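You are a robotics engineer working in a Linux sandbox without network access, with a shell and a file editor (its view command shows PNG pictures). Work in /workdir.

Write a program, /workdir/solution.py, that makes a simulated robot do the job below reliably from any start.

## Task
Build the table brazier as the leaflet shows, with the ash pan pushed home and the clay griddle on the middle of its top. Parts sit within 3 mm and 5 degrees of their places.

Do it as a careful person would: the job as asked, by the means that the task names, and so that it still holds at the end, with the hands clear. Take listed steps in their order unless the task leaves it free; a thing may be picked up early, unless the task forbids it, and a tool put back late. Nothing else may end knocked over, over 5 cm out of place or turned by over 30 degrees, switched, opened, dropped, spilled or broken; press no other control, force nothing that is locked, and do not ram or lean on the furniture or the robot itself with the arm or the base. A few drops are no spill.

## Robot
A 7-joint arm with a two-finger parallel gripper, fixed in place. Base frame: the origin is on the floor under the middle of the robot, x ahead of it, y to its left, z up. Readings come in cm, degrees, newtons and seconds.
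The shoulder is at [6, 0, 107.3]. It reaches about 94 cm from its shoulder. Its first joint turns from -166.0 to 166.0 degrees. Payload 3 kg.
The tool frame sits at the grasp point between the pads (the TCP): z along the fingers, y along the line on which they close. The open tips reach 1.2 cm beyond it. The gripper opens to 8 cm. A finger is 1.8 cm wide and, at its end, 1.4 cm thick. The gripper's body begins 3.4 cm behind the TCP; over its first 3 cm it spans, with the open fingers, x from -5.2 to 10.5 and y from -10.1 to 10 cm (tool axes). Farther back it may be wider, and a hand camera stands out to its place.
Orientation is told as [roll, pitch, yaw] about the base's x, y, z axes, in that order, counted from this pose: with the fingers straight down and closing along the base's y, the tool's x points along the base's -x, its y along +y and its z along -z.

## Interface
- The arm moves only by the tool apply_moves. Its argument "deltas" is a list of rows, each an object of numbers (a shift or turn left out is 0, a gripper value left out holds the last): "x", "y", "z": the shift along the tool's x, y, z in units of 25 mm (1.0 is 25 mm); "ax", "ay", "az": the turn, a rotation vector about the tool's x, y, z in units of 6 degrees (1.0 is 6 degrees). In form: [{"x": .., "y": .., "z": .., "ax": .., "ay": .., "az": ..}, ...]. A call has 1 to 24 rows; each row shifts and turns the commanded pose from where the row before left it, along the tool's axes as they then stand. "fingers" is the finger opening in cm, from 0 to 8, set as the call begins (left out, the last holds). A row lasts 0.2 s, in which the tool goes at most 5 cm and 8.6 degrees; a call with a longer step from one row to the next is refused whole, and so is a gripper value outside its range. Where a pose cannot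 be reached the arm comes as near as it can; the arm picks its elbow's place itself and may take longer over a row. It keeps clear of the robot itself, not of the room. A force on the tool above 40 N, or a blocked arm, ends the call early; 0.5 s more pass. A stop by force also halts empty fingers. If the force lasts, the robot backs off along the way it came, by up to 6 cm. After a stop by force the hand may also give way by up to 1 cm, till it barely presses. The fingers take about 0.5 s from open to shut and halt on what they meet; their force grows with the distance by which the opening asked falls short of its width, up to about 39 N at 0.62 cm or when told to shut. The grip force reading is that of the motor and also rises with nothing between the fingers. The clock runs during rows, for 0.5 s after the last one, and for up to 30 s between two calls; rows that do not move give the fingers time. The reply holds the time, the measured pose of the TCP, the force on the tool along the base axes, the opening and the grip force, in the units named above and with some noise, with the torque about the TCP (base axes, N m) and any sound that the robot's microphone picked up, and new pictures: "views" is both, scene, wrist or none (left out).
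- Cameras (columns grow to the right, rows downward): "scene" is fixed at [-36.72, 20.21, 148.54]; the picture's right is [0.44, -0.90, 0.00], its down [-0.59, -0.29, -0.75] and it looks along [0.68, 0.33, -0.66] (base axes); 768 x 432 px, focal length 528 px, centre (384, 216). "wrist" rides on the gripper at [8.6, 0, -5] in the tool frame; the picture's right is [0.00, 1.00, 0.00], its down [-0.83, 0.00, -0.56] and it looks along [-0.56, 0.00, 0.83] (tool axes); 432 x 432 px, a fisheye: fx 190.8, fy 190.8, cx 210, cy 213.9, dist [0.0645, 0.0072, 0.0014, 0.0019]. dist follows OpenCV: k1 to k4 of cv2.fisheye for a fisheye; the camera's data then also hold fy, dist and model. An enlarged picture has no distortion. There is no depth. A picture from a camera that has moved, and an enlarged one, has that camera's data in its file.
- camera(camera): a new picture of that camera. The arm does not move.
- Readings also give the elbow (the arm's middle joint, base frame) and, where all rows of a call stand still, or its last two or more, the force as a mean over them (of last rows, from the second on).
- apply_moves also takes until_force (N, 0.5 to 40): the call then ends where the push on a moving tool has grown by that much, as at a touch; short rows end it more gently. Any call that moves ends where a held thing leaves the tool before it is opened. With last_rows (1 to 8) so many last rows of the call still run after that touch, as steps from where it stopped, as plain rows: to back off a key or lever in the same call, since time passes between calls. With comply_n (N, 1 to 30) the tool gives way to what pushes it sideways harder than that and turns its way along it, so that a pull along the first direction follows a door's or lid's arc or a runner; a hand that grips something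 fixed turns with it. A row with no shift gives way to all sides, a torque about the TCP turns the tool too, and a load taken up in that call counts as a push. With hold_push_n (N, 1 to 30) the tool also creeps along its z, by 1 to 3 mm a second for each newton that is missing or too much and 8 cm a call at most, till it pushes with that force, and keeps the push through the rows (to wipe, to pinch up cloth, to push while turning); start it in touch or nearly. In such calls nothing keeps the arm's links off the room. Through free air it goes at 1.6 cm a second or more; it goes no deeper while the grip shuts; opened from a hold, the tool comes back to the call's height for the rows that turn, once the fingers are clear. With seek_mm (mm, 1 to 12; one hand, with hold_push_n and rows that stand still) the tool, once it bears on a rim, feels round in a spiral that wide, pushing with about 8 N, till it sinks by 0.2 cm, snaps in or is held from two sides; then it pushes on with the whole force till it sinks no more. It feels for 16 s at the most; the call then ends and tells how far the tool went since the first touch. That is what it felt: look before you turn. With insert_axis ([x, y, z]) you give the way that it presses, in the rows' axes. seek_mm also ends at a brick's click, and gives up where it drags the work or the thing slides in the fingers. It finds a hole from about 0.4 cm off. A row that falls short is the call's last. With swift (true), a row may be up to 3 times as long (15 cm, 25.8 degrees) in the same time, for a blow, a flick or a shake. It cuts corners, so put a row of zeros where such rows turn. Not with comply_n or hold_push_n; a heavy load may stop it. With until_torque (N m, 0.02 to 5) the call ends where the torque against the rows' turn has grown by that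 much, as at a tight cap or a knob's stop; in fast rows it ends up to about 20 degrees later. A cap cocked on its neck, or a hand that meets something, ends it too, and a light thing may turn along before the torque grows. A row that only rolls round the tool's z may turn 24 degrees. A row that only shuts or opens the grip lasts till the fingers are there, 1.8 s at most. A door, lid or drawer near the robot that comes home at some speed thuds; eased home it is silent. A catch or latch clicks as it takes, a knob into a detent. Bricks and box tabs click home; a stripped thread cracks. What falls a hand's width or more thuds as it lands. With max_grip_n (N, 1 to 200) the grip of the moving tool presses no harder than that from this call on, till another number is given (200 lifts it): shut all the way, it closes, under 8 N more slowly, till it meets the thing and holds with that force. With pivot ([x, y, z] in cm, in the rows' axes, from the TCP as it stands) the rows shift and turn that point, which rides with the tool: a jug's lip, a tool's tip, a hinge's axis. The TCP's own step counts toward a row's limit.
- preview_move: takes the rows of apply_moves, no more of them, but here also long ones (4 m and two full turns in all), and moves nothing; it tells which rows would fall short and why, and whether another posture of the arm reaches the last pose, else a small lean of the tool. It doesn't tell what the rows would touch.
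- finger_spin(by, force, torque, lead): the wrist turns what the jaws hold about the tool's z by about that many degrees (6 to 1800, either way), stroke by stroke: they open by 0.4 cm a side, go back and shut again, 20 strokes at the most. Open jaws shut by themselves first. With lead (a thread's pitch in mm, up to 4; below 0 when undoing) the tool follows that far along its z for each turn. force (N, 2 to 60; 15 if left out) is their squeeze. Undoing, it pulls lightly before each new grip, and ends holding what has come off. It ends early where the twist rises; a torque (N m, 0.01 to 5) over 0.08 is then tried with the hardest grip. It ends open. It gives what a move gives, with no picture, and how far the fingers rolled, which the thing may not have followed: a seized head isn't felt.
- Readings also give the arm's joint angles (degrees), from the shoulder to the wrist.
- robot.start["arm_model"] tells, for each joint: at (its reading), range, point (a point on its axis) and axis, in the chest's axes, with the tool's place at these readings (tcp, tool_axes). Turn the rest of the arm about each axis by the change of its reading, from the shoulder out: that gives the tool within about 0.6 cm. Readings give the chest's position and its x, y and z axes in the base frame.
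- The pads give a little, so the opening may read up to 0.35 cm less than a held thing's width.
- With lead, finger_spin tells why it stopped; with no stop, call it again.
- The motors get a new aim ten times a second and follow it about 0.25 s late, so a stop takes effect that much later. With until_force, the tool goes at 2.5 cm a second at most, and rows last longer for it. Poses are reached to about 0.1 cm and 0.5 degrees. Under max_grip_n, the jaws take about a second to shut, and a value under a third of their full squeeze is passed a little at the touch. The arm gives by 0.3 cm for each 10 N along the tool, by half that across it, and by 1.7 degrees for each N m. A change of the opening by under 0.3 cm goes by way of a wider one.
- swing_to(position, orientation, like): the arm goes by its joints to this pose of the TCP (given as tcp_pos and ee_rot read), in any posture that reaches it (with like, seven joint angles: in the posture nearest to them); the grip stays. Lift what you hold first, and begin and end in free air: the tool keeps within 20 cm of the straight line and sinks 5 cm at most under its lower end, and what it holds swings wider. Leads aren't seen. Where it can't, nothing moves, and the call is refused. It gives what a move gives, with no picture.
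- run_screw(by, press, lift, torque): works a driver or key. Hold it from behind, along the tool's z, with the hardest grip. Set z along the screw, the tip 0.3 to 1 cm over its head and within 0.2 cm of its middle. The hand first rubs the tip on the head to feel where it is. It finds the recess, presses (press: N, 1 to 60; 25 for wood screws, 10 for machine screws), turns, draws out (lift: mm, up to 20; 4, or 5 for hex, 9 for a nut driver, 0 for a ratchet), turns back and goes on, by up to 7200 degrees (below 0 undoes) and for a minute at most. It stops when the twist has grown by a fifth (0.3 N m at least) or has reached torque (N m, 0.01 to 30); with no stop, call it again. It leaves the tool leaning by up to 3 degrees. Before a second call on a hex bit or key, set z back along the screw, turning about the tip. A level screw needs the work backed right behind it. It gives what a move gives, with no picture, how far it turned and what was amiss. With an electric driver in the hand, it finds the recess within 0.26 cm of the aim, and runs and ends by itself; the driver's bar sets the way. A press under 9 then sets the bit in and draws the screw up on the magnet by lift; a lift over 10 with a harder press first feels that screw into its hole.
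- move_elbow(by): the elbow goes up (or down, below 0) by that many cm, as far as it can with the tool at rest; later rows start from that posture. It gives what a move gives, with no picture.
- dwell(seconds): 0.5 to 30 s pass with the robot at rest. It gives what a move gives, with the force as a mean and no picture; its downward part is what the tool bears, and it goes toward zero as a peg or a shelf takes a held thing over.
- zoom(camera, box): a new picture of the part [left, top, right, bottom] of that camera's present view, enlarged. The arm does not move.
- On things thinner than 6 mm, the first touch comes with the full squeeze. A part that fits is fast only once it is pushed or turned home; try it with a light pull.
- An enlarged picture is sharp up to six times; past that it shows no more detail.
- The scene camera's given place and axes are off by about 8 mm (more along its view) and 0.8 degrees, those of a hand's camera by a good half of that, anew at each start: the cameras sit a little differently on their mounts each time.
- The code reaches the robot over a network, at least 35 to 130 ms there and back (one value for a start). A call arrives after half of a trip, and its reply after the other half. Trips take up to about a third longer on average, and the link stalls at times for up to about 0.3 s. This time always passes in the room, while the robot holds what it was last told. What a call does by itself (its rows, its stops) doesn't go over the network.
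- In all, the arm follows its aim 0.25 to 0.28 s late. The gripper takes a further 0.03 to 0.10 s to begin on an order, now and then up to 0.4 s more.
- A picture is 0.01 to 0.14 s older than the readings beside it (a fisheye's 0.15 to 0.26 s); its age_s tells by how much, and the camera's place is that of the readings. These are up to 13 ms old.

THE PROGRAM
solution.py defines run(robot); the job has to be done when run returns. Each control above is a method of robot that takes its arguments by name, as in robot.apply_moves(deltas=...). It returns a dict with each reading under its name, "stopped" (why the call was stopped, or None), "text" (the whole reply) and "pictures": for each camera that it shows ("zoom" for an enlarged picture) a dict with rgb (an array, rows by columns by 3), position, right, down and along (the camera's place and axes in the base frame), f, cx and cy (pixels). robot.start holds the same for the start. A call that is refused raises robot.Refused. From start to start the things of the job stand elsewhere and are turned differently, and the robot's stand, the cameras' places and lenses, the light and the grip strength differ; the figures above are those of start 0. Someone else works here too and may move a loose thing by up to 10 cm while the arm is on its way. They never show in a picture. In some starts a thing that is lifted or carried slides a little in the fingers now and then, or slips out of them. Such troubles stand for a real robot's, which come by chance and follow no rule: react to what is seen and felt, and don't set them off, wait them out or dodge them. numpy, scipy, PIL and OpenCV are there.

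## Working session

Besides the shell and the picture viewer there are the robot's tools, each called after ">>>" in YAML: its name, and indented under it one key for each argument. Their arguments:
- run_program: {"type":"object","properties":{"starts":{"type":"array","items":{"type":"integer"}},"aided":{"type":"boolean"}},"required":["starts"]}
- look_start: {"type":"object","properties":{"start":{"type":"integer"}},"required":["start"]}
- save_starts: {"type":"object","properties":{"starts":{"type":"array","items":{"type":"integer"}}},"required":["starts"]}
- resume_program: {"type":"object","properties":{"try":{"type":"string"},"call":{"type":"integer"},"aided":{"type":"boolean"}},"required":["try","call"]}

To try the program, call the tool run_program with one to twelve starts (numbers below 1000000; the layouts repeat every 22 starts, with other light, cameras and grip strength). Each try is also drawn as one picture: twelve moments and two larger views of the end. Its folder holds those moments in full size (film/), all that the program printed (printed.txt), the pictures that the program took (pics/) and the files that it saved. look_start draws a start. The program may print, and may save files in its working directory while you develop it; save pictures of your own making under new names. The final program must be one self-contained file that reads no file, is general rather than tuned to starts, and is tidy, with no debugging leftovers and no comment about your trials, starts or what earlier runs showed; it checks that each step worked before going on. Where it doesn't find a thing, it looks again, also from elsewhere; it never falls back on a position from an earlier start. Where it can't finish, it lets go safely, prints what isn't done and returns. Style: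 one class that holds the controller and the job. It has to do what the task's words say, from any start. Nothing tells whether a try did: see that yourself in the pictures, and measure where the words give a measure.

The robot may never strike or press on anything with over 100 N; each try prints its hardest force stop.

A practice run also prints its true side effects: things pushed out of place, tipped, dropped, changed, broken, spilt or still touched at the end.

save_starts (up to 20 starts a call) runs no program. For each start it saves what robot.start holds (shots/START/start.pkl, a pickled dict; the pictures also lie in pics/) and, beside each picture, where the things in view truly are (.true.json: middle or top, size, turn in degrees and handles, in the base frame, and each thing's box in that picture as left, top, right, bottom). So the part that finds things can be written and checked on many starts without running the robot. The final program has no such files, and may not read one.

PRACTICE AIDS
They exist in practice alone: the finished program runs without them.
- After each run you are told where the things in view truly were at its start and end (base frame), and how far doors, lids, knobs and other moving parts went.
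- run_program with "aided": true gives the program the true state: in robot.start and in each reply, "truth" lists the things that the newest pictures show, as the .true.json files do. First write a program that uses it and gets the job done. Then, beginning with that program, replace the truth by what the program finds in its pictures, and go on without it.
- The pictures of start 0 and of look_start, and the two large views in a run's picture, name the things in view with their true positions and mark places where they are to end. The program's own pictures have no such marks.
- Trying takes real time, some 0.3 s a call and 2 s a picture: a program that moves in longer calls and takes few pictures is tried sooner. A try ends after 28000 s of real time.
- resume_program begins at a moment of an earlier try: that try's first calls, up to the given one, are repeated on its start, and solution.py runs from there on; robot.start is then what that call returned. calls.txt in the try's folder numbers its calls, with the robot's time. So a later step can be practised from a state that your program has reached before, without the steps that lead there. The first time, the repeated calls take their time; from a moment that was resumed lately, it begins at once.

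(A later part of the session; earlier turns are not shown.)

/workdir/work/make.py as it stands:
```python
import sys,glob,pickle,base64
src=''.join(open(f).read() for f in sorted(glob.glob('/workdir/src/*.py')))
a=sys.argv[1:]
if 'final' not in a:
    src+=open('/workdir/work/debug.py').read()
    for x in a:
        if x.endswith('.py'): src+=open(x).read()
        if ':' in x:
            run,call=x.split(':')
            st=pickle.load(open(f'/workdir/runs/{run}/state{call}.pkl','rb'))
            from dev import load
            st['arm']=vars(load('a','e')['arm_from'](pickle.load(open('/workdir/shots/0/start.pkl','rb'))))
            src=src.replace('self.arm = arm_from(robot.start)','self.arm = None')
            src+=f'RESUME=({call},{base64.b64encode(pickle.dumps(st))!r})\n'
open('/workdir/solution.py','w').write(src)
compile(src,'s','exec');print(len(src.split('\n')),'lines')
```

```bash
cd /workdir; cat src/i_look*; cat work/debug.py; cat work/sm.sh work/lg.sh work/dr.sh
```

```text
    # ------------------------------------------------------------ looking

    def view_of(self, picture, name):
        seat = shift(*picture["position"])
        seat[:3, :3] = Rotation.from_matrix(np.c_[picture["right"], picture["down"], picture["along"]]).as_matrix()
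        if name == "wrist":
            self.bias = inverse(self.reading()) @ seat @ inverse(CAMERA_MOUNT)
        boxes = hand_boxes(self.reply["grip_width"])
        return Record(rgb=cv2.GaussianBlur(picture["rgb"].astype(np.float32), (0, 0), 0.7), name=name, seat=seat,
                      f=picture["f"], cx=picture["cx"], cy=picture["cy"], dist=picture.get("dist"),
                      cone=np.cos(np.radians(61)), camera=seat @ self.lenses[name],
                      hand=(self.tool(), np.delete(boxes, [3, 4], 0) if name == "wrist" else boxes))

    def enlarge(self, view, points):
        """An enlargement round these points, as a list of one view or none."""
        local = carry(inverse(view.camera), points)
        pixels = project(view, local)
        pixels = pixels[in_picture(view, local, pixels, 0)]
        if len(pixels) < 2:
            return []
        size = np.array(view.rgb.shape[1::-1])
        half = np.clip(np.ptp(pixels, axis=0).max() / 2 + 10, 36, 160)
        centre = np.clip((pixels.min(0) + pixels.max(0)) / 2, half, size - half)
        box = [int(value) for value in np.r_[centre - half, centre + half]]
        return [self.view_of(self.robot.zoom(camera=view.name, box=box)["pictures"]["zoom"], view.name)]

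    def look(self, *targets):
        """The hand camera's view, and an enlargement of each set of points."""
        self.rest(views="wrist")
        view = self.view_of(self.reply["pictures"]["wrist"], "wrist")
        return [view] + [close for points in targets for close in self.enlarge(view, points)]

    def stance(self, target, distance, azimuth, elevation):
        """The tool pose from which the hand camera sees a point well clear of the fingers."""
        bearing = heading(target - self.arm.points[0]) + azimuth
        return (shift(*target) @ turn(Z, bearing) @ turn(Y, elevation - 65) @ DOWN @ turn(Y, -25)
                @ shift(z=-distance) @ turn(Y, 25) @ shift(*-CAMERA_MOUNT[:3, 3]))

    def look_round(self, target, stances, *targets):
        """Views of a point from those of the stances that the arm can take."""
        views = []
        for stance in stances:
            pose = self.stance(target, *stance)
            if self.ease([[pose]], 8, blocks_of(self.others()))[0] > 0.7:
                self.travel(pose)
                views += self.look(*targets)
        return views

    def find_base(self):
        scene = self.robot.start["pictures"]["scene"]
        aim = scene["position"] + np.multiply(scene["along"], (TABLE_GUESS - scene["position"][2]) / scene["along"][2])
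        shoulder = shift(*self.arm.points[0])
        for swing, radius in ((0, 50), (-25, 55), (25, 45), (-55, 50), (55, 50)):
            self.travel(shoulder @ turn(Z, heading(aim - shoulder[:3, 3]) + swing) @ shift(radius, 0, 5) @ DOWN, fingers=8.0)
            views = self.look()
            base = search(views, "base", np.r_[self.tool()[:2, 3], TABLE_GUESS], 28, [])
            if base and base.score > SURE["base"]:
                return base, views
        raise RuntimeError("the base is nowhere to be seen")

    def calibrate(self):
        """Measures the base, and with it how the cameras sit. Gives the views that it took."""
        self.base, views = self.find_base()
        base = self.base
        leaflet = thing("leaflet", base.pose @ LEAFLET)
        self.things = [base, leaflet]
        stances = ((23, 80, 62), (22, 0, 85), (26, 0, 48), (23, -80, 62))
        views += self.look_round(carry(base.pose, (0, 0, 7)), stances, points_of(base))
        base.pose, lens = fit(views[1:], base.part, base.pose, (2, 2, 2, 0, 0, 10), ROUGH + FINE, [],
                              lens_freedom=(0.5, 0.5, 0.5, 1, 1, 1))
        self.lenses["wrist"] = lens
        for view in views:
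            view.camera = view.seat @ lens
        if support(views[1:], base.part, base.pose, [])[0] < SURE["base"]:
            raise RuntimeError("the base could not be measured")
        self.table = table_edge([view for view in views[1:] if view.dist is not None], base, screens_of([base]))
        leaflet.pose, _ = fit(views, leaflet.part, base.pose @ LEAFLET, (2, 2, 0.1, 3, 0.1, 3), (2.5, 2) + ROUGH,
                              screens_of([base]))
        return views

    def missing(self):
        kinds = list(KIT)
        for kind in self.done + [item.kind for item in self.things]:
            if kind in kinds:
                kinds.remove(kind)
        return kinds

    def spot(self, views, centre, radius, strictness):
        """Adds those of the missing parts that the views show."""
        wide = [view for view in views if view.dist is not None]
        for kind in self.missing():
            item = search(wide, kind, centre, radius, self.others())
            if item and item.score > strictness * convincing(item):
                self.things.append(item)

    def survey(self, views):
        """Looks over the table until the whole kit is found."""
        rounds = ((((20, 2), (30, -45, 75)), ((32, 8), (34, 0, 60)), ((20, 4), (31, 45, 68))),
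                  (((-20, 3), (32, 0, 75)), ((18, -3), (26, 0, 88)), ((36, 0), (30, -30, 72)), ((22, 12), (30, 20, 65))),
                  (((-22, 8), (28, 40, 65)), ((0, 12), (27, -60, 75)), ((20, -4), (27, -70, 60)), ((38, 0), (28, 40, 65))))
        for spots, strictness in zip(rounds, (1, 0.9, 0.7)):
            if self.missing():
                for (x, y), stance in spots:
                    views = views + self.look_round(carry(self.base.pose, (x, y, 0)), [stance])
                self.spot(views, carry(self.base.pose, (10, 3, 0)), 45, strictness)

    def viewpoint(self, item, tried):
        """The stance that shows most of an item, and from a side that was not yet tried."""
        target, points = middle(item), points_of(item)[::7]
        options = [self.stance(target, distance, azimuth, elevation) for distance in (20, 26)
                   for azimuth in range(-90, 91, 30) for elevation in (45, 60, 75)]
        merits = np.minimum(self.ease([[pose] for pose in options], 8, blocks_of(self.others())), 1.4)
        for n, pose in enumerate(options):
            eye = carry(pose, CAMERA_MOUNT[:3, 3])
            seen = 1 - hidden(points, eye, screens_of(self.others(item))).mean()
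            fresh = min([np.linalg.norm(unit(eye - target) - unit(old - target)) for old in tried] + [0.6])
            facing = min(abs(unit(eye - target) @ item.pose[:3, 1]), 0.4) if item.kind.endswith("wall") else 0
            merits[n] += 3 * (seen + fresh + facing) - np.linalg.norm(eye - target) / 20 - 9 * (merits[n] < 0.6)
        return options[int(np.argmax(merits))]

    def remeasure(self, item, views, radius=0):
        """Corrects an item's pose from fresh views, searching this far round it too. Tells whether it was found."""
        others = self.others(item)
        screens, guesses = screens_of(others), [item]
        if item.kind == "grate" and not item.placed:
            guesses += [thing(item.kind, item.pose @ slot, item.fallen) for slot in NEXT_SLOTS[1:]]
        if radius:
            guesses += filter(None, [search(views, item.kind, np.r_[middle(item)[:2], self.level()], radius, others)])
        fits = [settled(views, guess, ROUGH[2:] + FINE[3:], screens) for guess in guesses]
        fits[0] = rocked(views, fits[0], screens)
        found = max(fits, key=lambda fitted: fitted.score + 0.04 * (fitted is fits[0]))
        latest = settled([view for view in views if np.array_equal(view.seat, views[-1].seat)], found, (), screens)
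        faint = 0.4 if item.kind == "pierced wall" and not item.fallen else 0.8
        if found.score < convincing(found) or latest.count > 40 and latest.score < faint * convincing(found):
            return False
        become(item, found)
        return True

    def locate(self, item, place):
        """Looks at an item and corrects its pose. Gives the views.

        What has fallen, or was put on the base and seems out of place, is looked at from a second side.
        """
        views, tried = [], []
        for _ in range(4):
            before = middle(item)
            self.travel(self.viewpoint(item, tried))
            views += self.look(points_of(item))
            tried.append(views[-1].camera[:3, 3])
            if item.placed:
                self.follow_base(views)
            if item.fallen and len(tried) < 2:
                continue
            if not self.remeasure(item, views, 0 if item.placed and len(tried) < 2 else 14):
                views = views[-2:]
            elif np.linalg.norm(middle(item) - before) > 4:
                tried = []
            elif len(tried) > 1 or not item.placed or self.offset(item, place) > 1.5 or self.at_home(item, place):
                for other in filter(lies, self.others(item)):
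                    if np.linalg.norm(middle(other) - middle(item)) < 15:
                        self.remeasure(other, views)
                return views
        self.dropped = item
        raise RuntimeError(f"the {item.kind} is not where it was")

    def find_again(self):
        """Looks round for the item that has fallen or is lost, however it may lie now, and at what it may have moved."""
        item, self.dropped = self.dropped, None
        self.things, views = self.others(item), []
        centre = np.r_[middle(item)[:2], self.level()]
        for stances, radius in zip(SEARCH_STANCES, (14, 24)):
            views += self.look_round(centre + 5 * Z, stances)
            self.follow_base(views)
            others = self.others()
            found = [search(views, item.kind, centre, radius, others), search_fallen(views, item.kind, centre, radius, others)]
            for place in (place for kind, place in STEPS[len(self.done):][:2] if kind == item.kind):
                pose = self.base.pose @ place @ shift(y=-PAN_SHORT * (item.kind == "ash pan"))
                found.append(settled(views, thing(item.kind, pose, placed=True), ROUGH[1:] + FINE[3:], screens_of(others)))
            found = [fitted for fitted in found if fitted and lowest(blocks_of([fitted])) > self.level() - 1]
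            best = max(found, key=lambda fitted: fitted.score - 0.05 * fitted.fallen, default=None)
            if best and best.score > convincing(best) + 0.1 * (radius < 20):
                self.things.append(best)
                break
        for other in self.others(self.base, best):
            if np.linalg.norm(middle(other) - centre) < 24 and other.kind in KIT:
                self.remeasure(other, views)

    def from_afar(self, item):
        """The fixed camera's view of an item, trued up on the base, as a list of one view or none."""
        base = self.base
        whole = self.view_of(self.robot.start["pictures"]["scene"], "scene")
        points = np.r_[points_of(item), points_of(base)]
        views = self.enlarge(whole, np.r_[points + 2 * Z, points - 2 * Z])
        views = [view for view in views if true_up(view, base, screens_of(self.things, base))]
        for view in views:
            self.lenses["scene"] = inverse(view.seat) @ view.camera
        return views

    def follow_base(self, views):
        """Corrects the pose of the base, and of all that is built on it."""
        base, screens = self.base, screens_of(self.things, self.base)
        latest = [view for view in views if view.dist is not None][-1:]
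        pose, _ = fit(views, base.part, base.pose, (0.3, 0.3, 0.03, 0, 0, 1), ROUGH[3:] + FINE[3:], screens)
        share, count = support(latest, base.part, pose, screens)
        if share < 0.4 and count > 150:
            rough = [fit(latest, base.part, base.pose @ shift(x, y), FLAT, (2.5, 2) + ROUGH + FINE[4:], screens)[0]
                     for x, y in product(np.arange(-9, 10, 3), repeat=2)]
            shares = [support(latest, base.part, guess, screens)[0] for guess in rough]
            if max(shares) > max(share + 0.15, 0.45):
                pose = rough[np.argmax(shares)]
        moved = pose @ inverse(base.pose)
        for item in self.things:
            if item.placed or item is base:
                item.pose = moved @ item.pose

    def sight(self, over_base=True):
        """Measures how the held item sits in the fingers, and the base in the same pictures."""
        item, tool = self.held, self.tool()
        posts = points_of(self.base)[self.base.part.points[:, 2] > POST_TOP - 0.2]
        views = self.look(np.r_[points_of(item), posts]) if over_base else self.look()
        tool = self.tool()
        item.pose = tool @ item.in_hand
        if over_base:
            self.follow_base(views)
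            views += self.from_afar(item)
        item.pose = in_fingers(views, item, tool @ shift(z=PAD), screens_of(self.things, item))
        item.in_hand = inverse(tool) @ item.pose
        return views



# ================================================================ development only
import pickle, time, traceback, os, warnings; warnings.simplefilter("ignore", UserWarning)
_LOG = open('log.txt', 'w'); _N = [0]; _CALLS = [0]; _B = [None]
def _log(*a): print(*a, file=_LOG, flush=True)
def _rel(P, ref=None):
    if ref is None: ref = _B[0].base.pose if _B[0].base else np.eye(4)
    D = inverse(ref) @ P
    return '(%.2f %.2f %.2f | %.1f %.1f %.1f)' % (*D[:3, 3], *Rotation.from_matrix(D[:3, :3]).as_euler('xyz', degrees=True))
def _overlay(v, things):
    im = np.clip(v.rgb[..., ::-1], 0, 255).astype(np.uint8).copy()
    im = cv2.resize(im, None, fx=1.5, fy=1.5, interpolation=cv2.INTER_CUBIC)
    for o in things:
        m = match(v, v.camera, o.part, o.pose, screens_of(things, o), 0.1)
        if m is None: continue
        hit = (m.clear > 0.12) & (np.abs(m.offsets) < np.maximum(1.1, 0.06 * m.scale))
        for p, h in zip(m.pixels, hit): cv2.circle(im, tuple(np.round(((p + .5) * 1.5 - .5) * 8).astype(int)), 8, (0, 255, 0) if h else (255, 0, 255), -1, cv2.LINE_AA, 3)
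    return im
def _save(label, views, things):
    ims = [_overlay(v, things) for v in views[-6:]]
    if not ims: return
    h = max(i.shape[0] for i in ims)
    _N[0] += 1; name = 'd%03d_%s' % (_N[0], label.replace(' ', '_'))
    cv2.imwrite(name + '.jpg', np.hstack([np.pad(i, ((0, h - i.shape[0]), (0, 0), (0, 0))) for i in ims]))
    pickle.dump(([dict(vars(v), rgb=np.round(v.rgb).astype(np.uint8)) for v in views], _state(_B[0])), open(name + '.pkl', 'wb'))
    return name
def _state(b):
    return dict(lenses=b.lenses, bias=b.bias, things=[{k: (vars(v) if isinstance(v, Record) else v) for k, v in vars(t).items() if k != 'part'} for t in b.things],
                held=[t is b.held for t in b.things], dropped=[t is b.dropped for t in b.things], rest={k: v for k, v in vars(b).items() if k not in ('robot', 'reply', 'arm', 'bias', 'lenses', 'things', 'base', 'held', 'dropped', 'scene', 'calibrate', 'survey', 'table', '_truth') and not callable(v)}, table=b.table.pose)
class _Robot:
    def __init__(s, r): s.r = r; s.start = r.start; s.Refused = r.Refused
    def __getattr__(s, n):
        def f(**k):
            r = getattr(s.r, n)(**k); _CALLS[0] += 1
            if n not in ('zoom', 'camera', 'preview_move'):
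                T = shift(*r['tcp_pos']); T[:3, :3] = Rotation.from_euler('xyz', r['ee_rot'], degrees=True).as_matrix()
                _log('   #%d t%.1f %s%s %s' % (_CALLS[0], r['t'], n[:5], len(k.get('deltas', '')), {a: (round(v, 2) if isinstance(v, float) else v) for a, v in k.items() if a != 'deltas'}), _rel(T), 'F', r.get('mean force', r['ft_force']), 'T', r['wrist_torque'], 'w', r['grip_width'], r['grasp_force'],
                     'q', np.round(r['joint angles']).astype(int).tolist() if len(k.get('deltas', '')) > 6 else '', r['stopped'] or '',
                     ' '.join(l for l in r['text'].split('\n') if any(w in l for w in ('reach', 'sound', 'heard', 'thud', 'click', 'short'))))
            if r.get('truth'): _B[0]._truth = r['truth']
            return r
        return f
def _truth_of(kind):
    return [(t['centre'], t['yaw'], t['tilt']) for t in getattr(_B[0], '_truth', []) if kind in t['name']]
def _err(it):
    T = _truth_of(it.kind)
    if not T: return ''
    c, yaw, tilt = min(T, key=lambda t: np.linalg.norm(middle(it) - t[0]))
    return 'err %s tilt %.0f/%d' % ((middle(it) - c).round(1), slant(it.pose[:3, 2]), tilt)
def _wrap(name, before=None, after=None):
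    f = getattr(Builder, name, None)
    if f is None: return
    def g(self, *a, **k):
        ctx = before(self, *a, **k) if before else None
        try: r = f(self, *a, **k)
        except RuntimeError as e:
            if not getattr(e, 'told', 0): _log('RAISE in', name, e); e.told = 1
            raise
        if after: after(self, ctx, r, *a, **k)
        return r
    setattr(Builder, name, g)
_VIEWS = [[]]
_wrap('look', after=lambda s, c, r, *a, **k: _VIEWS.__setitem__(0, r))
_wrap('calibrate', after=lambda s, c, r: _log('CAL', _rel(s.base.pose, np.eye(4)), 'lens', _rel(s.lenses['wrist'], np.eye(4)), 'table', _rel(s.table.pose)))
_wrap('spot', after=lambda s, c, r, views, *a: _log('SPOT', _save('spot', [v for v in views if v.dist is not None], s.things), 'missing', s.missing(), *['\n     %s %.2f %s' % (t.kind, getattr(t, 'score', 0), _rel(t.pose)) for t in s.things]))
_wrap('remeasure', before=lambda s, it, v, *a, **k: it.pose, after=lambda s, c, r, it, v, *a, **k: _log('REMEASURE', it.kind, r, _rel(it.pose), 'change', _rel(it.pose, c), _err(it), _save('re_' + it.kind, v, s.things)))
def _sight(s, c, r, *a, **k):
    it = s.held
    _log('SIGHT', it.kind, 'base', _rel(s.base.pose, c[1]), 'item', _rel(it.pose), 'from grip', _rel(it.in_hand @ it.grip.carried, np.eye(4)), ['%.2f/%d' % support([v], it.part, it.pose, screens_of(s.things, it), True) for v in r], _err(it), _save('sight_' + it.kind, r, s.things))
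_wrap('sight', before=lambda s, *a, **k: (s.held.in_hand, s.base.pose), after=_sight)
_wrap('follow_base', before=lambda s, *a: s.base.pose, after=lambda s, c, r, v: _log('   BASE', _rel(s.base.pose, c), '%.2f/%d' % support(v, s.base.part, s.base.pose, screens_of(s.things, s.base))))
_wrap('slide', before=lambda s, it, press, off, *a: _log('SLIDE', it.kind, _rel(press.pose @ DOWN), (off @ s.base.pose[:3, :3]).round(1), 'shove' * (press.way is not None)))
_ALL = [[]]
_wrap('look_round', after=lambda s, c, r, *a, **k: _ALL[0].extend(r))
def _again(s):
    _log('AGAIN call', _CALLS[0]); pickle.dump(_state(s), open('state%d.pkl' % _CALLS[0], 'wb')); _ALL[0] = []; return s.dropped
_wrap('find_again', before=_again, after=lambda s, c, r: _log('FOUND', *['%s %.2f %s fallen %s placed %s %s' % (t.kind, t.score, _rel(t.pose), t.fallen, t.placed, _err(t)) for t in s.things[-1:] if t.kind == c.kind and hasattr(t, 'score')], _save('again', _ALL[0], s.things)))
_wrap('glide', after=lambda s, c, r, *a, **k: _log('      @', _rel(s.held.pose)) if s.held else None)
_wrap('sweep', after=lambda s, c, r, *a: _log('SWEEP', r, _rel(s.held.pose)))
_wrap('route', after=lambda s, c, r, *a: _log('   route %.1f %d' % (r[0], len(r[1]))) if r[0] < -0.2 else None)
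_wrap('take', before=lambda s, it, grip, *a: _log('TAKE', it.kind, _rel(grip.carried @ DOWN, np.eye(4)), 'open', grip.opening, 'scoop %.0f short %.1f' % (gap(grip.pose, grip.carried)[1], grip.short)))
def _install(s, it, *a, **k):
    _log('INSTALL', getattr(it, 'kind', it), 'call', _CALLS[0], 'cpu %.0f' % time.process_time()); pickle.dump(_state(s), open('state%d.pkl' % _CALLS[0], 'wb'))
_wrap('install', before=_install)
def _round(s, *a, **k):
    _log('ROUND call', _CALLS[0]); pickle.dump(_state(s), open('state%d.pkl' % _CALLS[0], 'wb'))
_wrap('choose', before=_round)
for _n in ('push_home', 'put_down', 'travel', 'enter', 'sink', 'let_go', 'locate', 'advance'): _wrap(_n)
_print = print
def print(*a, **k):
    if k or a[0].__class__ is str and a[0].startswith(('calls', 'Not done')): _print(*a, **k)
    else: _log('PRINT', *a)
def run(robot):
    b = _B[0] = Builder(_Robot(robot)); t0 = time.time()
    try:
        if RESUME:
            import base64
            st = pickle.loads(base64.b64decode(RESUME[1])); _CALLS[0] = RESUME[0] + 1
            b.lenses, b.bias = st['lenses'], st['bias']; vars(b).update(st['rest']); b.arm = Record(**st['arm'])
            b.things = [Record(part=(FALLEN if t.get('fallen') else SHAPES)[t['kind']], **{k: (Record(**v) if isinstance(v, dict) else v) for k, v in t.items()}) for t in st['things']]
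            for t in b.things: t.fallen = getattr(t, 'fallen', False)
            b.dropped = next((t for t, d in zip(b.things, st.get('dropped', [hasattr(t, 'origin') for t in b.things])) if d), None)
            b.base = b.things[0]; b.table.pose = st.get('table', b.base.pose @ shift(y=-18.9))
            for t in b.things: t.pose[:3, :3] = Rotation.from_matrix(t.pose[:3, :3]).as_matrix()
            if 'done' not in st['rest']:
                n = sum(t.placed for t in b.things); b.things = [t for t in b.things if not t.placed]; b.done = [k for k, _ in STEPS[:n]]
            for k, p in STEPS[:len(b.done)]: b.base.part = joined(b.base.part, SHAPES[k], p)
            b.calibrate = lambda *a: []
            b.robot.start = dict(b.robot.start, pictures=robot.camera(camera='scene')['pictures'])
        EXPERIMENT(b)
    except Exception:
        traceback.print_exc(file=_LOG); _print(traceback.format_exc()[-100:])
    print('calls', _CALLS[0], 't', b.reply['t'], 'real %.0f cpu %.0f' % (time.time() - t0, time.process_time()))
def EXPERIMENT(b): b.build()
RESUME = None
#!/bin/bash
# summary of runs
for p in "$@"; do for d in /workdir/runs/$p*; do echo "== $(basename $d) $(tail -1 $d/printed.txt)"; python3 - $d <<'P'
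import sys,re
out=[];n=0
for l in open(sys.argv[1]+'/log.txt'):
    m=re.match(r' +#(\d+)',l)
    if m: n=int(m[1])
    if l.startswith('INSTALL'): out.append('| '+l[8:].split(' call')[0].split()[0][:5]+'@%s'%l.split('call ')[1].split()[0])
    elif l.startswith('TAKE'): out.append('T')
    elif l.startswith('SWEEP'): out.append('w'+l.split()[1][0])
    elif l.startswith('SLIDE'): out.append('slide')
    elif l.startswith('SIGHT'): out.append('s')
    elif l.startswith('SPOT') and '[]' not in l: out.append('spot'+l[l.index('['):].strip())
    elif l.startswith('REMEASURE') and 'False' in l: out.append('lost')
    elif l.startswith('RAISE'): out.append('<%d %s>'%(n,l[9:].strip()))
    elif l.startswith('   route'): out.append('route'+l.split()[1])
    elif re.match(r'\w*Error|\w*Refused',l): out.append(l.strip()[:200])
    if m and re.search('thud|above 40|blocked',l): out.append('!%d'%n)
print(' '.join(out)[:900])
P
done; done
#!/bin/bash
# usage: lg.sh runprefix [from-regex] [lines] [width]; calls are joined with the held pose
cd /workdir/runs/$1*; python3 - "$2" "${3:-80}" "${4:-200}" <<'P'
import sys,re
L=[]
for l in open('log.txt').read().split('\n'):
    if re.match(r'  File|    [a-z~^]| {6,}[~^]',l) or "'views'" in l: continue
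    l=re.sub(r'insert_axis.: \[.*?\]','',l); l=re.sub(r'; the commanded pose.*?one| T \[.*?\]| q +(?=$| )| q \[.*?\]|: the force on the tool changed by as.*|apply|\{\}|\'','',l).replace('until_force','uf').replace('the force on the tool changed by as much as asked','F').replace('stopped in row','STOP')
    if l.startswith('      @') and L: L[-1]=re.sub(r'\(.*?\)','@'+l[8:],L[-1],count=1)
    else: L.append(re.sub(' +',' ',l))
k=next((i for i,l in enumerate(L) if re.search(sys.argv[1],l)),0)
print('\n'.join(l[:int(sys.argv[3])] for l in L[k:k+int(sys.argv[2])]))
P
#!/bin/bash
# story of a run from its first drop on
for p in "$@"; do for d in /workdir/runs/$p*; do echo "== $(basename $d) $(head -1 $d/printed.txt | cut -c1-30)"; python3 - $d ${W:-900} <<'P'
import sys,re
out=[];n=0;on=False
def R(s): 
    m=re.search(r'\((.*?) \| (.*?)\)',s); return '(%s|%s)'%(' '.join('%.1f'%float(x) for x in m[1].split()),' '.join('%.0f'%float(x) for x in m[2].split())) if m else ''
for l in open(sys.argv[1]+'/log.txt'):
    m=re.match(r' +#(\d+)',l)
    if m: n=int(m[1])
    if l.startswith(('DROP','AGAIN')) or 'left the tool' in l: on=True
    if not on: continue
    if l.startswith('DROP'): out.append('DROP '+l[5:9]+R(l))
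    elif l.startswith('AGAIN'): out.append('A%d'%n)
    elif l.startswith('INSTALL'): out.append('| '+l[8:12])
    elif l.startswith('FOUND'): out.append('F'+(re.search(r'\d\.\d\d',l)[0]+R(l)+'f'*('fallen True' in l)+'p'*('placed True' in l) if '(' in l else '-'))
    elif l.startswith('TAKE'): out.append('T%d'%n+R(l)+'sc'+l.split('scoop ')[1].split()[0])
    elif l.startswith('SLIDE'): out.append(('shove' if 'shove' in l else 'slide')+re.search(r'\[.*\]',l)[0].replace('  ',' '))
    elif l.startswith('SIGHT'): out.append('s')
    elif l.startswith('REMEASURE') and 'False' in l: out.append('lost')
    elif l.startswith('RAISE') and 'forced' not in l: out.append('<%d %s>'%(n,re.sub('the |pierced |handle |draught |wall','',l[9:].strip())))
    elif re.match(r'\w*Error|\w*Refused',l): out.append(l.strip()[:200])
    if m and re.search('above 40|blocked',l): out.append('!%d'%n)
print(' '.join(out)[:int(sys.argv[2])])
P
done; done
```

```bash
cd /workdir/work; python3 make.py
```

```text
2134 lines
```

>>> run_program:
  starts: [400,404,411,301,207,408,101,111,108,104,303,310]
  aided: true

```text
start 400: the program ran to its end; ended at 987 s after 409 calls; force stops 0; side effects: none; picture: runs/046_start400/film.png
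truly, at the start (base frame, cm): pierced wall middle [43.0, 37.2, 79.3], turned 0.0 degrees; handle wall middle [31.1, 58.2, 75.5], turned -168.0 degrees; handle wall middle [42.8, 29.0, 75.8], turned 38.0 degrees; draught wall middle [43.0, 33.9, 79.3], turned 0.0 degrees; ash pan middle [58.5, 41.1, 75.7], turned 0.0 degrees; fire grate middle [56.0, 58.0, 75.5], turned 0.0 degrees; pot frame middle [1.0, 57.5, 75.0], turned 0.0 degrees; clay griddle middle [3.0, 39.0, 75.5], turned 20.0 degrees; wall rack middle [43.0, 40.0, 75.1], turned 0.0 degrees; brazier base middle [23.5, 44.1, 79.9], turned 0.0 degrees
truly, at the end (base frame, cm): pierced wall middle [23.5, 52.0, 80.3], turned 0.0 degrees; handle wall middle [45.4, 59.5, 75.1], turned 94.0 degrees; handle wall middle [30.2, 45.4, 80.3], turned -90.0 degrees; draught wall middle [43.0, 34.0, 79.3], turned 0.0 degrees; ash pan middle [58.5, 41.1, 75.7], turned 0.0 degrees; fire grate middle [60.8, 63.9, 75.5], turned -5.0 degrees; pot frame middle [1.0, 57.5, 75.0], turned 0.0 degrees; clay griddle middle [3.0, 39.0, 75.5], turned 20.0 degrees; wall rack middle [43.0, 40.0, 75.1], turned 0.0 degrees; brazier leaflet middle [26.5, 76.9, 87.3], turned 0.0 degrees; brazier base middle [23.5, 44.1, 79.9], turned 0.0 degrees
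Not done: handle wall, draught wall, ash pan, grate, pot frame, griddle
calls 409 t 987.1 real 1235 cpu 292

start 404: the program ran to its end; ended at 633 s after 232 calls; force stops 0; side effects: none; picture: runs/046_start404/film.png
truly, at the start (base frame, cm): pierced wall middle [46.6, 36.6, 79.3], turned 2.0 degrees; handle wall middle [42.8, 56.8, 75.9], turned 88.0 degrees; handle wall middle [48.7, 52.0, 76.0], turned -111.0 degrees; draught wall middle [46.8, 33.3, 79.3], turned 2.0 degrees; ash pan middle [64.5, 46.7, 75.7], turned 12.0 degrees; fire grate middle [63.3, 64.9, 75.5], turned 92.0 degrees; pot frame middle [6.2, 55.9, 75.0], turned 178.0 degrees; clay griddle middle [8.0, 37.1, 75.5], turned 175.0 degrees; brazier base middle [28.5, 44.1, 79.9], turned 0.0 degrees; wall rack middle [46.5, 39.4, 75.1], turned 2.0 degrees
truly, at the end (base frame, cm): pierced wall middle [28.5, 52.0, 80.3], turned 0.0 degrees; handle wall middle [43.0, 56.1, 75.7], turned 105.0 degrees; handle wall middle [50.3, 53.3, 75.7], turned -93.0 degrees; draught wall middle [46.8, 33.3, 79.3], turned 2.0 degrees; ash pan middle [64.5, 46.7, 75.7], turned 12.0 degrees; fire grate middle [63.3, 64.9, 75.5], turned 92.0 degrees; pot frame middle [6.2, 55.9, 75.0], turned 178.0 degrees; clay griddle middle [8.0, 37.1, 75.5], turned 175.0 degrees; wall rack middle [46.5, 39.4, 75.1], turned 2.0 degrees; brazier base middle [28.5, 44.1, 79.9], turned 0.0 degrees; brazier leaflet middle [31.5, 75.4, 87.3], turned 0.0 degrees
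Not done: handle wall, handle wall, draught wall, ash pan, grate, pot frame, griddle
calls 232 t 632.8 real 1014 cpu 209

start 411: the program ran to its end; ended at 569 s after 287 calls; force stops 0; side effects: none; picture: runs/046_start411/film.png
truly, at the start (base frame, cm): pierced wall middle [58.3, 7.0, 79.3], turned -52.0 degrees; handle wall middle [60.9, 9.0, 79.3], turned -52.0 degrees; handle wall middle [76.1, 12.3, 75.5], turned -45.0 degrees; draught wall middle [55.7, 5.0, 79.3], turned -52.0 degrees; ash pan middle [72.2, -6.4, 75.7], turned -41.0 degrees; fire grate middle [91.9, 16.7, 75.5], turned -114.0 degrees; pot frame middle [44.9, 50.6, 75.0], turned -45.0 degrees; clay griddle middle [33.3, 35.6, 75.5], turned -25.0 degrees; brazier base middle [51.4, 25.2, 79.9], turned -45.0 degrees; wall rack middle [60.5, 8.7, 75.1], turned -52.0 degrees
truly, at the end (base frame, cm): handle wall middle [57.1, 21.4, 80.3], turned -135.0 degrees; handle wall middle [47.5, 30.9, 80.3], turned 45.0 degrees; draught wall middle [47.8, 21.5, 80.3], turned -45.0 degrees; ash pan middle [50.9, 24.7, 77.5], turned -45.0 degrees; fire grate middle [52.4, 26.2, 81.1], turned -45.0 degrees; pot frame middle [52.3, 26.3, 85.9], turned -45.0 degrees; clay griddle middle [52.2, 26.3, 88.5], turned -46.0 degrees; brazier base middle [51.4, 25.2, 79.9], turned -45.0 degrees; wall rack middle [60.3, 8.5, 75.1], turned -52.0 degrees; brazier leaflet middle [75.6, 45.2, 87.3], turned -45.0 degrees
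calls 287 t 568.5 real 749 cpu 100

start 301: the program ran to its end; ended at 714 s after 344 calls; force stops 0; side effects: none; picture: runs/046_start301/film.png
truly, at the start (base frame, cm): pierced wall middle [58.3, 7.0, 79.3], turned -52.0 degrees; handle wall middle [60.9, 9.0, 79.3], turned -52.0 degrees; handle wall middle [76.1, 12.3, 75.5], turned -45.0 degrees; draught wall middle [55.7, 5.0, 79.3], turned -52.0 degrees; ash pan middle [72.2, -6.4, 75.7], turned -41.0 degrees; fire grate middle [91.9, 16.7, 75.5], turned -114.0 degrees; pot frame middle [44.9, 50.6, 75.0], turned -45.0 degrees; clay griddle middle [33.3, 35.6, 75.5], turned -25.0 degrees; hinge fork middle [15.4, 51.8, 76.8], turned -45.0 degrees; ring bracket middle [22.3, 59.2, 75.7], turned -41.0 degrees; brazier base middle [51.4, 25.2, 79.9], turned -45.0 degrees; column sleeve middle [9.5, 59.0, 77.7], turned -45.0 degrees
truly, at the end (base frame, cm): handle wall middle [57.1, 21.4, 80.3], turned -135.0 degrees; handle wall middle [47.5, 30.8, 80.3], turned 45.0 degrees; draught wall middle [47.8, 21.4, 80.3], turned -45.0 degrees; ash pan middle [51.0, 24.6, 77.5], turned -45.0 degrees; pot frame middle [52.3, 26.1, 85.9], turned -45.0 degrees; clay griddle middle [52.4, 26.2, 88.5], turned -46.0 degrees; brazier base middle [51.4, 25.1, 79.9], turned -45.0 degrees; wall rack middle [60.5, 8.7, 75.1], turned -52.0 degrees; brazier leaflet middle [75.6, 45.2, 87.3], turned -45.0 degrees
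calls 344 t 713.5 real 1009 cpu 156

start 207: the program ran to its end; ended at 546 s after 271 calls; force stops 0; side effects: none; picture: runs/046_start207/film.png
truly, at the start (base frame, cm): pierced wall middle [41.3, 39.5, 79.3], turned 1.0 degrees; handle wall middle [40.8, 59.4, 75.5], turned 157.0 degrees; handle wall middle [41.3, 47.4, 79.3], turned 1.0 degrees; draught wall middle [41.4, 36.2, 79.3], turned 1.0 degrees; ash pan middle [58.5, 45.9, 75.7], turned 10.0 degrees; fire grate middle [59.1, 63.6, 75.5], turned 9.0 degrees; pot frame middle [1.0, 62.5, 75.0], turned 0.0 degrees; clay griddle middle [4.8, 43.1, 75.5], turned 87.0 degrees; wall rack middle [41.3, 42.3, 75.1], turned 1.0 degrees; brazier base middle [23.5, 49.1, 79.9], turned 0.0 degrees
truly, at the end (base frame, cm): handle wall middle [16.8, 50.4, 80.3], turned 90.0 degrees; draught wall middle [23.5, 44.0, 80.3], turned 0.0 degrees; ash pan middle [23.4, 48.4, 77.5], turned 0.0 degrees; fire grate middle [23.5, 50.5, 81.1], turned 0.0 degrees; pot frame middle [23.6, 50.5, 85.9], turned 0.0 degrees; clay griddle middle [23.6, 50.5, 88.5], turned -179.0 degrees; brazier base middle [23.5, 49.1, 79.9], turned 0.0 degrees; wall rack middle [41.3, 42.4, 75.1], turned 1.0 degrees; brazier leaflet middle [26.5, 80.4, 87.3], turned 0.0 degrees
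calls 271 t 546.2 real 824 cpu 114

start 408: the program ran to its end; ended at 974 s after 406 calls; force stops 0; side effects: none; picture: runs/046_start408/film.png
truly, at the start (base frame, cm): pierced wall middle [42.0, 34.8, 79.3], turned 4.0 degrees; handle wall middle [41.6, 54.6, 75.5], turned -169.0 degrees; handle wall middle [41.5, 42.6, 79.3], turned 4.0 degrees; draught wall middle [42.2, 31.5, 79.3], turned 4.0 degrees; ash pan middle [58.8, 38.5, 75.7], turned -25.0 degrees; fire grate middle [58.0, 60.4, 75.5], turned 84.0 degrees; pot frame middle [0.0, 56.8, 75.0], turned -5.0 degrees; clay griddle middle [2.5, 34.5, 75.5], turned 110.0 degrees; brazier base middle [23.5, 44.1, 79.9], turned 0.0 degrees; wall rack middle [41.8, 37.6, 75.1], turned 4.0 degrees
truly, at the end (base frame, cm): pierced wall middle [23.6, 52.0, 80.3], turned 0.0 degrees; handle wall middle [44.4, 55.8, 75.1], turned 62.0 degrees; handle wall middle [30.3, 45.4, 80.3], turned -90.0 degrees; draught wall middle [42.2, 31.5, 79.3], turned 4.0 degrees; ash pan middle [58.8, 38.5, 75.7], turned -25.0 degrees; fire grate middle [58.0, 60.4, 75.5], turned 84.0 degrees; pot frame middle [0.0, 56.8, 75.0], turned -5.0 degrees; clay griddle middle [2.5, 34.5, 75.5], turned 110.0 degrees; wall rack middle [41.8, 37.5, 75.1], turned 4.0 degrees; brazier base middle [23.5, 44.1, 79.9], turned 0.0 degrees; brazier leaflet middle [25.3, 76.9, 87.3], turned 0.0 degrees
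Not done: handle wall, draught wall, ash pan, grate, pot frame, griddle
calls 406 t 974.4 real 1239 cpu 293

start 101: the program ran to its end; ended at 522 s after 264 calls; force stops 0; side effects: none; picture: runs/046_start101/film.png
truly, at the start (base frame, cm): pierced wall middle [48.6, 39.4, 79.3], turned -3.0 degrees; handle wall middle [48.8, 42.6, 79.3], turned -3.0 degrees; handle wall middle [49.0, 47.2, 79.3], turned -3.0 degrees; draught wall middle [48.5, 36.1, 79.3], turned -3.0 degrees; ash pan middle [64.9, 47.0, 75.7], turned -8.0 degrees; fire grate middle [48.1, 60.4, 75.5], turned 82.0 degrees; pot frame middle [6.0, 62.5, 75.0], turned 0.0 degrees; clay griddle middle [8.0, 44.0, 75.5], turned 20.0 degrees; brazier base middle [28.5, 49.1, 79.9], turned 0.0 degrees; wall rack middle [48.8, 42.2, 75.1], turned -3.0 degrees
truly, at the end (base frame, cm): handle wall middle [35.4, 50.4, 80.3], turned -90.0 degrees; draught wall middle [28.5, 43.9, 80.3], turned 0.0 degrees; ash pan middle [28.5, 48.4, 77.5], turned 0.0 degrees; fire grate middle [28.5, 50.5, 81.1], turned 0.0 degrees; pot frame middle [28.5, 50.5, 85.9], turned 0.0 degrees; clay griddle middle [28.6, 50.5, 88.5], turned 1.0 degrees; brazier base middle [28.5, 49.1, 79.9], turned 0.0 degrees; wall rack middle [48.8, 42.0, 75.1], turned -3.0 degrees; brazier leaflet middle [31.5, 80.4, 87.3], turned 0.0 degrees
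calls 264 t 521.7 real 789 cpu 112

start 111: the program ran to its end; ended at 574 s after 287 calls; force stops 0; side effects: none; picture: runs/046_start111/film.png
truly, at the start (base frame, cm): pierced wall middle [51.4, 36.1, 79.3], turned -3.0 degrees; handle wall middle [48.0, 56.4, 75.5], turned -115.0 degrees; handle wall middle [51.7, 43.9, 79.3], turned -3.0 degrees; draught wall middle [51.2, 32.7, 79.3], turned -3.0 degrees; ash pan middle [69.6, 36.3, 75.7], turned -6.0 degrees; fire grate middle [67.2, 59.0, 75.5], turned 82.0 degrees; pot frame middle [5.7, 60.2, 75.0], turned -90.0 degrees; clay griddle middle [13.0, 39.0, 75.5], turned 20.0 degrees; brazier base middle [33.5, 44.1, 79.9], turned 0.0 degrees; brazier leaflet middle [36.5, 75.4, 87.3], turned 0.0 degrees
truly, at the end (base frame, cm): handle wall middle [40.3, 45.4, 80.3], turned -90.0 degrees; draught wall middle [33.6, 38.9, 80.3], turned 0.0 degrees; ash pan middle [33.7, 43.4, 77.5], turned 0.0 degrees; fire grate middle [33.6, 45.6, 81.1], turned 0.0 degrees; pot frame middle [33.6, 45.4, 85.9], turned -90.0 degrees; clay griddle middle [33.7, 45.4, 88.5], turned 1.0 degrees; brazier base middle [33.6, 44.1, 79.9], turned 0.0 degrees; wall rack middle [51.5, 38.8, 75.1], turned -2.0 degrees; brazier leaflet middle [36.5, 75.4, 87.3], turned 0.0 degrees
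calls 287 t 573.9 real 905 cpu 129

start 108: the program ran to its end; ended at 636 s after 305 calls; force stops 0; side effects: none; picture: runs/046_start108/film.png
truly, at the start (base frame, cm): pierced wall middle [48.3, 26.9, 79.3], turned -40.0 degrees; handle wall middle [57.8, 36.3, 75.8], turned -34.0 degrees; handle wall middle [45.7, 60.5, 75.5], turned -42.0 degrees; draught wall middle [46.1, 24.3, 79.3], turned -40.0 degrees; ash pan middle [71.6, 23.3, 75.7], turned -63.0 degrees; fire grate middle [80.1, 41.6, 75.5], turned 47.0 degrees; pot frame middle [31.1, 71.1, 75.0], turned -45.0 degrees; clay griddle middle [14.5, 60.7, 75.5], turned 39.0 degrees; hinge fork middle [1.3, 73.0, 76.8], turned -45.0 degrees
truly, at the end (base frame, cm): handle wall middle [43.0, 42.7, 80.3], turned -135.0 degrees; handle wall middle [33.4, 52.2, 80.3], turned 45.0 degrees; draught wall middle [33.6, 42.9, 80.3], turned -45.0 degrees; ash pan middle [36.8, 45.9, 77.5], turned -45.0 degrees; fire grate middle [38.1, 47.5, 81.1], turned 135.0 degrees; pot frame middle [38.2, 47.6, 85.9], turned -45.0 degrees; clay griddle middle [38.2, 47.4, 88.5], turned -44.0 degrees; brazier base middle [37.3, 46.5, 79.9], turned -45.0 degrees; brazier leaflet middle [61.4, 66.4, 87.3], turned -45.0 degrees; wall rack middle [50.0, 28.9, 75.1], turned -41.0 degrees
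calls 305 t 635.5 real 809 cpu 109

start 104: the program ran to its end; ended at 854 s after 374 calls; force stops 0; side effects: none; picture: runs/046_start104/film.png
truly, at the start (base frame, cm): pierced wall middle [58.9, 5.3, 79.3], turned -35.0 degrees; handle wall middle [60.8, 7.9, 79.3], turned -35.0 degrees; handle wall middle [70.1, 20.1, 75.5], turned -99.0 degrees; draught wall middle [57.0, 2.5, 79.3], turned -35.0 degrees; ash pan middle [72.1, -3.8, 75.7], turned -39.0 degrees; fire grate middle [87.5, 13.4, 75.5], turned -68.0 degrees; pot frame middle [42.8, 52.2, 75.0], turned -44.0 degrees; clay griddle middle [29.5, 34.3, 75.5], turned 22.0 degrees; wall rack middle [60.5, 7.6, 75.1], turned -35.0 degrees; brazier base middle [51.4, 25.2, 79.9], turned -45.0 degrees
truly, at the end (base frame, cm): handle wall middle [47.8, 31.1, 80.3], turned 44.0 degrees; draught wall middle [47.7, 21.8, 80.3], turned -46.0 degrees; ash pan middle [50.9, 24.9, 77.5], turned -46.0 degrees; fire grate middle [52.5, 26.3, 81.1], turned -46.0 degrees; pot frame middle [52.4, 26.3, 85.9], turned -46.0 degrees; clay griddle middle [52.5, 26.4, 88.5], turned -46.0 degrees; brazier base middle [51.5, 25.4, 79.9], turned -46.0 degrees; wall rack middle [60.4, 7.5, 75.1], turned -35.0 degrees; brazier leaflet middle [75.6, 45.2, 87.3], turned -45.0 degrees
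calls 374 t 853.9 real 1130 cpu 190

start 303: the program ran to its end; ended at 592 s after 277 calls; force stops 0; side effects: none; picture: runs/046_start303/film.png
truly, at the start (base frame, cm): pierced wall middle [47.7, 42.0, 79.3], turned -8.0 degrees; handle wall middle [48.2, 45.2, 79.3], turned -8.0 degrees; handle wall middle [42.0, 58.6, 75.5], turned -98.0 degrees; draught wall middle [47.3, 38.7, 79.3], turned -8.0 degrees; ash pan middle [65.6, 45.0, 75.7], turned 7.0 degrees; fire grate middle [61.9, 68.2, 75.5], turned 96.0 degrees; pot frame middle [1.7, 63.0, 75.0], turned -4.0 degrees; clay griddle middle [5.6, 43.0, 75.5], turned -88.0 degrees; brazier base middle [28.5, 49.1, 79.9], turned 0.0 degrees; wall rack middle [48.1, 44.7, 75.1], turned -8.0 degrees; brazier leaflet middle [31.5, 80.4, 87.3], turned 0.0 degrees
truly, at the end (base frame, cm): handle wall middle [35.2, 50.5, 80.3], turned -90.0 degrees; handle wall middle [21.8, 50.5, 80.3], turned 90.0 degrees; draught wall middle [28.5, 44.0, 80.3], turned 0.0 degrees; ash pan middle [28.6, 48.4, 77.5], turned 0.0 degrees; fire grate middle [28.4, 50.5, 81.1], turned -180.0 degrees; pot frame middle [28.4, 50.6, 85.9], turned 0.0 degrees; clay griddle middle [28.4, 50.5, 88.5], turned 0.0 degrees; brazier base middle [28.5, 49.1, 79.9], turned 0.0 degrees; wall rack middle [48.1, 44.6, 75.1], turned -8.0 degrees; brazier leaflet middle [31.5, 80.4, 87.3], turned 0.0 degrees
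calls 277 t 591.7 real 891 cpu 136

start 310: the program ran to its end; ended at 1265 s after 519 calls; force stops 1, the hardest at 40 N; side effects: br rack is still touched; picture: runs/046_start310/film.png
truly, at the start (base frame, cm): pierced wall middle [47.2, 40.8, 79.3], turned -4.0 degrees; handle wall middle [44.5, 59.5, 75.5], turned -52.0 degrees; handle wall middle [47.8, 48.6, 79.3], turned -4.0 degrees; draught wall middle [47.0, 37.5, 79.3], turned -4.0 degrees; ash pan middle [63.4, 40.8, 75.7], turned 173.0 degrees; fire grate middle [62.5, 63.8, 75.5], turned 102.0 degrees; pot frame middle [6.0, 62.5, 75.0], turned 0.0 degrees; clay griddle middle [4.9, 42.5, 75.5], turned 106.0 degrees; hinge fork middle [-15.7, 42.5, 76.8], turned 0.0 degrees; ring bracket middle [-16.1, 52.6, 75.7], turned 4.0 degrees; column sleeve middle [-25.0, 43.5, 77.7], turned 0.0 degrees; hinge pin middle [-35.0, 40.7, 74.9], turned 0.0 degrees; brazier base middle [28.5, 49.1, 79.9], turned 0.0 degrees
truly, at the end (base frame, cm): pierced wall middle [28.1, 56.7, 80.3], turned -4.0 degrees; handle wall middle [44.3, 59.8, 75.5], turned -48.0 degrees; handle wall middle [43.4, 45.4, 75.1], turned 21.0 degrees; draught wall middle [25.5, 41.2, 82.1], turned -45.0 degrees; ash pan middle [63.4, 40.8, 75.7], turned 173.0 degrees; fire grate middle [62.5, 63.8, 75.5], turned 102.0 degrees; pot frame middle [6.0, 62.5, 75.0], turned 0.0 degrees; clay griddle middle [4.9, 42.5, 75.5], turned 106.0 degrees; brazier base middle [27.6, 48.7, 79.9], turned -4.0 degrees; wall rack middle [27.6, 49.1, 82.0], turned -49.0 degrees; brazier leaflet middle [31.5, 80.4, 87.3], turned 0.0 degrees
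Not done: handle wall, handle wall, draught wall, ash pan, grate, pot frame, griddle
calls 519 t 1265.1 real 1644 cpu 489
```

```bash
cd /workdir/work; ./sm.sh 046
```

```text
== 046_start101 calls 264 t 521.7 real 789 cpu 112
| pierc@20 T s | handl@44 T s | handl@74 T s wT T s wT | draug@130 T s | ash@155 T s s | grate@188 T s s | pot@214 T s s | gridd@238 T s s
== 046_start104 calls 374 t 853.9 real 1130 cpu 190
| pierc@20 T s | handl@46 T s wT | handl@73 T s s wT | draug@109 T s wT | ash@139 T s s <157 advance the ash pan does not go through the notch> route-1.0 T s T s s <205 advance the ash pan does not go through the notch> route-1.1 T s T s s route-0.7 | grate@275 slide T s s s | pot@322 T s s | gridd@349 T s s
== 046_start108 calls 305 t 635.5 real 809 cpu 109
| pierc@20 T s | handl@44 T s s wT | handl@89 slide T s s wT | draug@148 T s | ash@172 T s s route-0.7 | grate@209 slide slide T s s | pot@257 T s s | gridd@283 T s s
== 046_start111 calls 287 t 573.9 real 905 cpu 129
| pierc@20 T s | handl@45 T s wT | handl@72 slide T s route-0.2 s wT | draug@130 T s | ash@155 T s s | grate@193 slide T s s | pot@229 T s s s | gridd@261 T s s
== 046_start207 calls 271 t 546.2 real 824 cpu 114
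| pierc@20 T s wT | handl@52 T s | handl@76 T s s | draug@110 T s wT | ash@144 T s s | grate@181 slide T s s | pot@222 T s s | gridd@245 T s s
== 046_start301 calls 344 t 713.5 real 1009 cpu 156
| pierc@20 T s | handl@46 T s wT | handl@78 T s s T s s wT | draug@168 T s wT | ash@202 T s s | grate@235 slide slide T s s | pot@284 T s s s | gridd@319 T s s
== 046_start303 calls 277 t 591.7 real 891 cpu 136
| pierc@20 T s | handl@44 T s wT | handl@74 slide T s s | draug@115 T s wT | ash@144 T lost <149 take the ash pan is no longer where it was> T s s | grate@190 slide T s s | pot@229 T s s | gridd@255 T s s
== 046_start310 calls 519 t 1265.1 real 1644 cpu 489
| pierc@20 T route-0.2 s <38 glide the pierced wall slipped out of the fingers> | handl@48 T <58 glide the handle wall slipped out of the fingers> T s s wF s wF s wF s wF s wF s wF s wF s wF s wF s wF <243 enter the handle wall does not go in> lost lost lost lost T <282 take the fingers did not get the handle wall> lost lost T <308 take the fingers did not get the handle wall> lost lost T <334 take the fingers did not get the handle wall> lost lost T <348 travel the arm was stopped on its way (stopped in row 20: the force on the tool passed its limit at 40 N (the readings are from after the stop); the commanded pose is now the measured one)> T <368 take the fingers did not get the handle wall> lost lost T <395 take the fingers did not get the handle wall> lost lost slide T <435 take the fingers did not get the handle wall> lost lost T <461 take the fingers did not get the handle wall> lo
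== 046_start400 calls 409 t 987.1 real 1235 cpu 292
| pierc@20 T s | handl@47 T s s wT | handl@90 T s <104 travel the handle wall slipped out of the fingers> slide T <145 take the fingers did not get the handle wall> T <171 take the fingers did not get the handle wall> T <197 take the fingers did not get the handle wall> T <223 take the fingers did not get the handle wall> T <249 take the fingers did not get the handle wall> T <275 take the fingers did not get the handle wall> T <299 take the fingers did not get the handle wall> T <323 take the fingers did not get the handle wall> T <347 take the fingers did not get the handle wall> lost slide T <385 take the fingers did not get the handle wall> lost T <409 take the fingers did not get the handle wall>
== 046_start404 calls 232 t 632.8 real 1014 cpu 209
| pierc@20 T s wT | handl@46 slide lost slide slide lost T <94 take the handle wall slipped out of the fingers> lost slide lost T <124 take the handle wall slipped out of the fingers> lost slide slide lost T <163 take the handle wall slipped out of the fingers> lost slide lost T !191 <191 take the handle wall slipped out of the fingers> lost slide slide lost T !232 <232 take the handle wall slipped out of the fingers>
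== 046_start408 calls 406 t 974.4 real 1239 cpu 293
| pierc@20 T s wT | handl@47 T s wT | handl@76 slide T s !100 <100 travel the handle wall slipped out of the fingers> slide T <142 take the fingers did not get the handle wall> T <169 take the fingers did not get the handle wall> T <196 take the fingers did not get the handle wall> T <222 take the fingers did not get the handle wall> T <249 take the fingers did not get the handle wall> T <276 take the fingers did not get the handle wall> T <302 take the fingers did not get the handle wall> T <328 take the fingers did not get the handle wall> T <354 take the fingers did not get the handle wall> T <380 take the fingers did not get the handle wall> T <406 take the fingers did not get the handle wall>
== 046_start411 calls 287 t 568.5 real 749 cpu 100
| pierc@20 T s wF s wT | handl@63 T s wT | handl@89 T s s | draug@120 T s | ash@145 T s s | grate@179 slide slide T s s | pot@229 T s s | gridd@260 T s s
```

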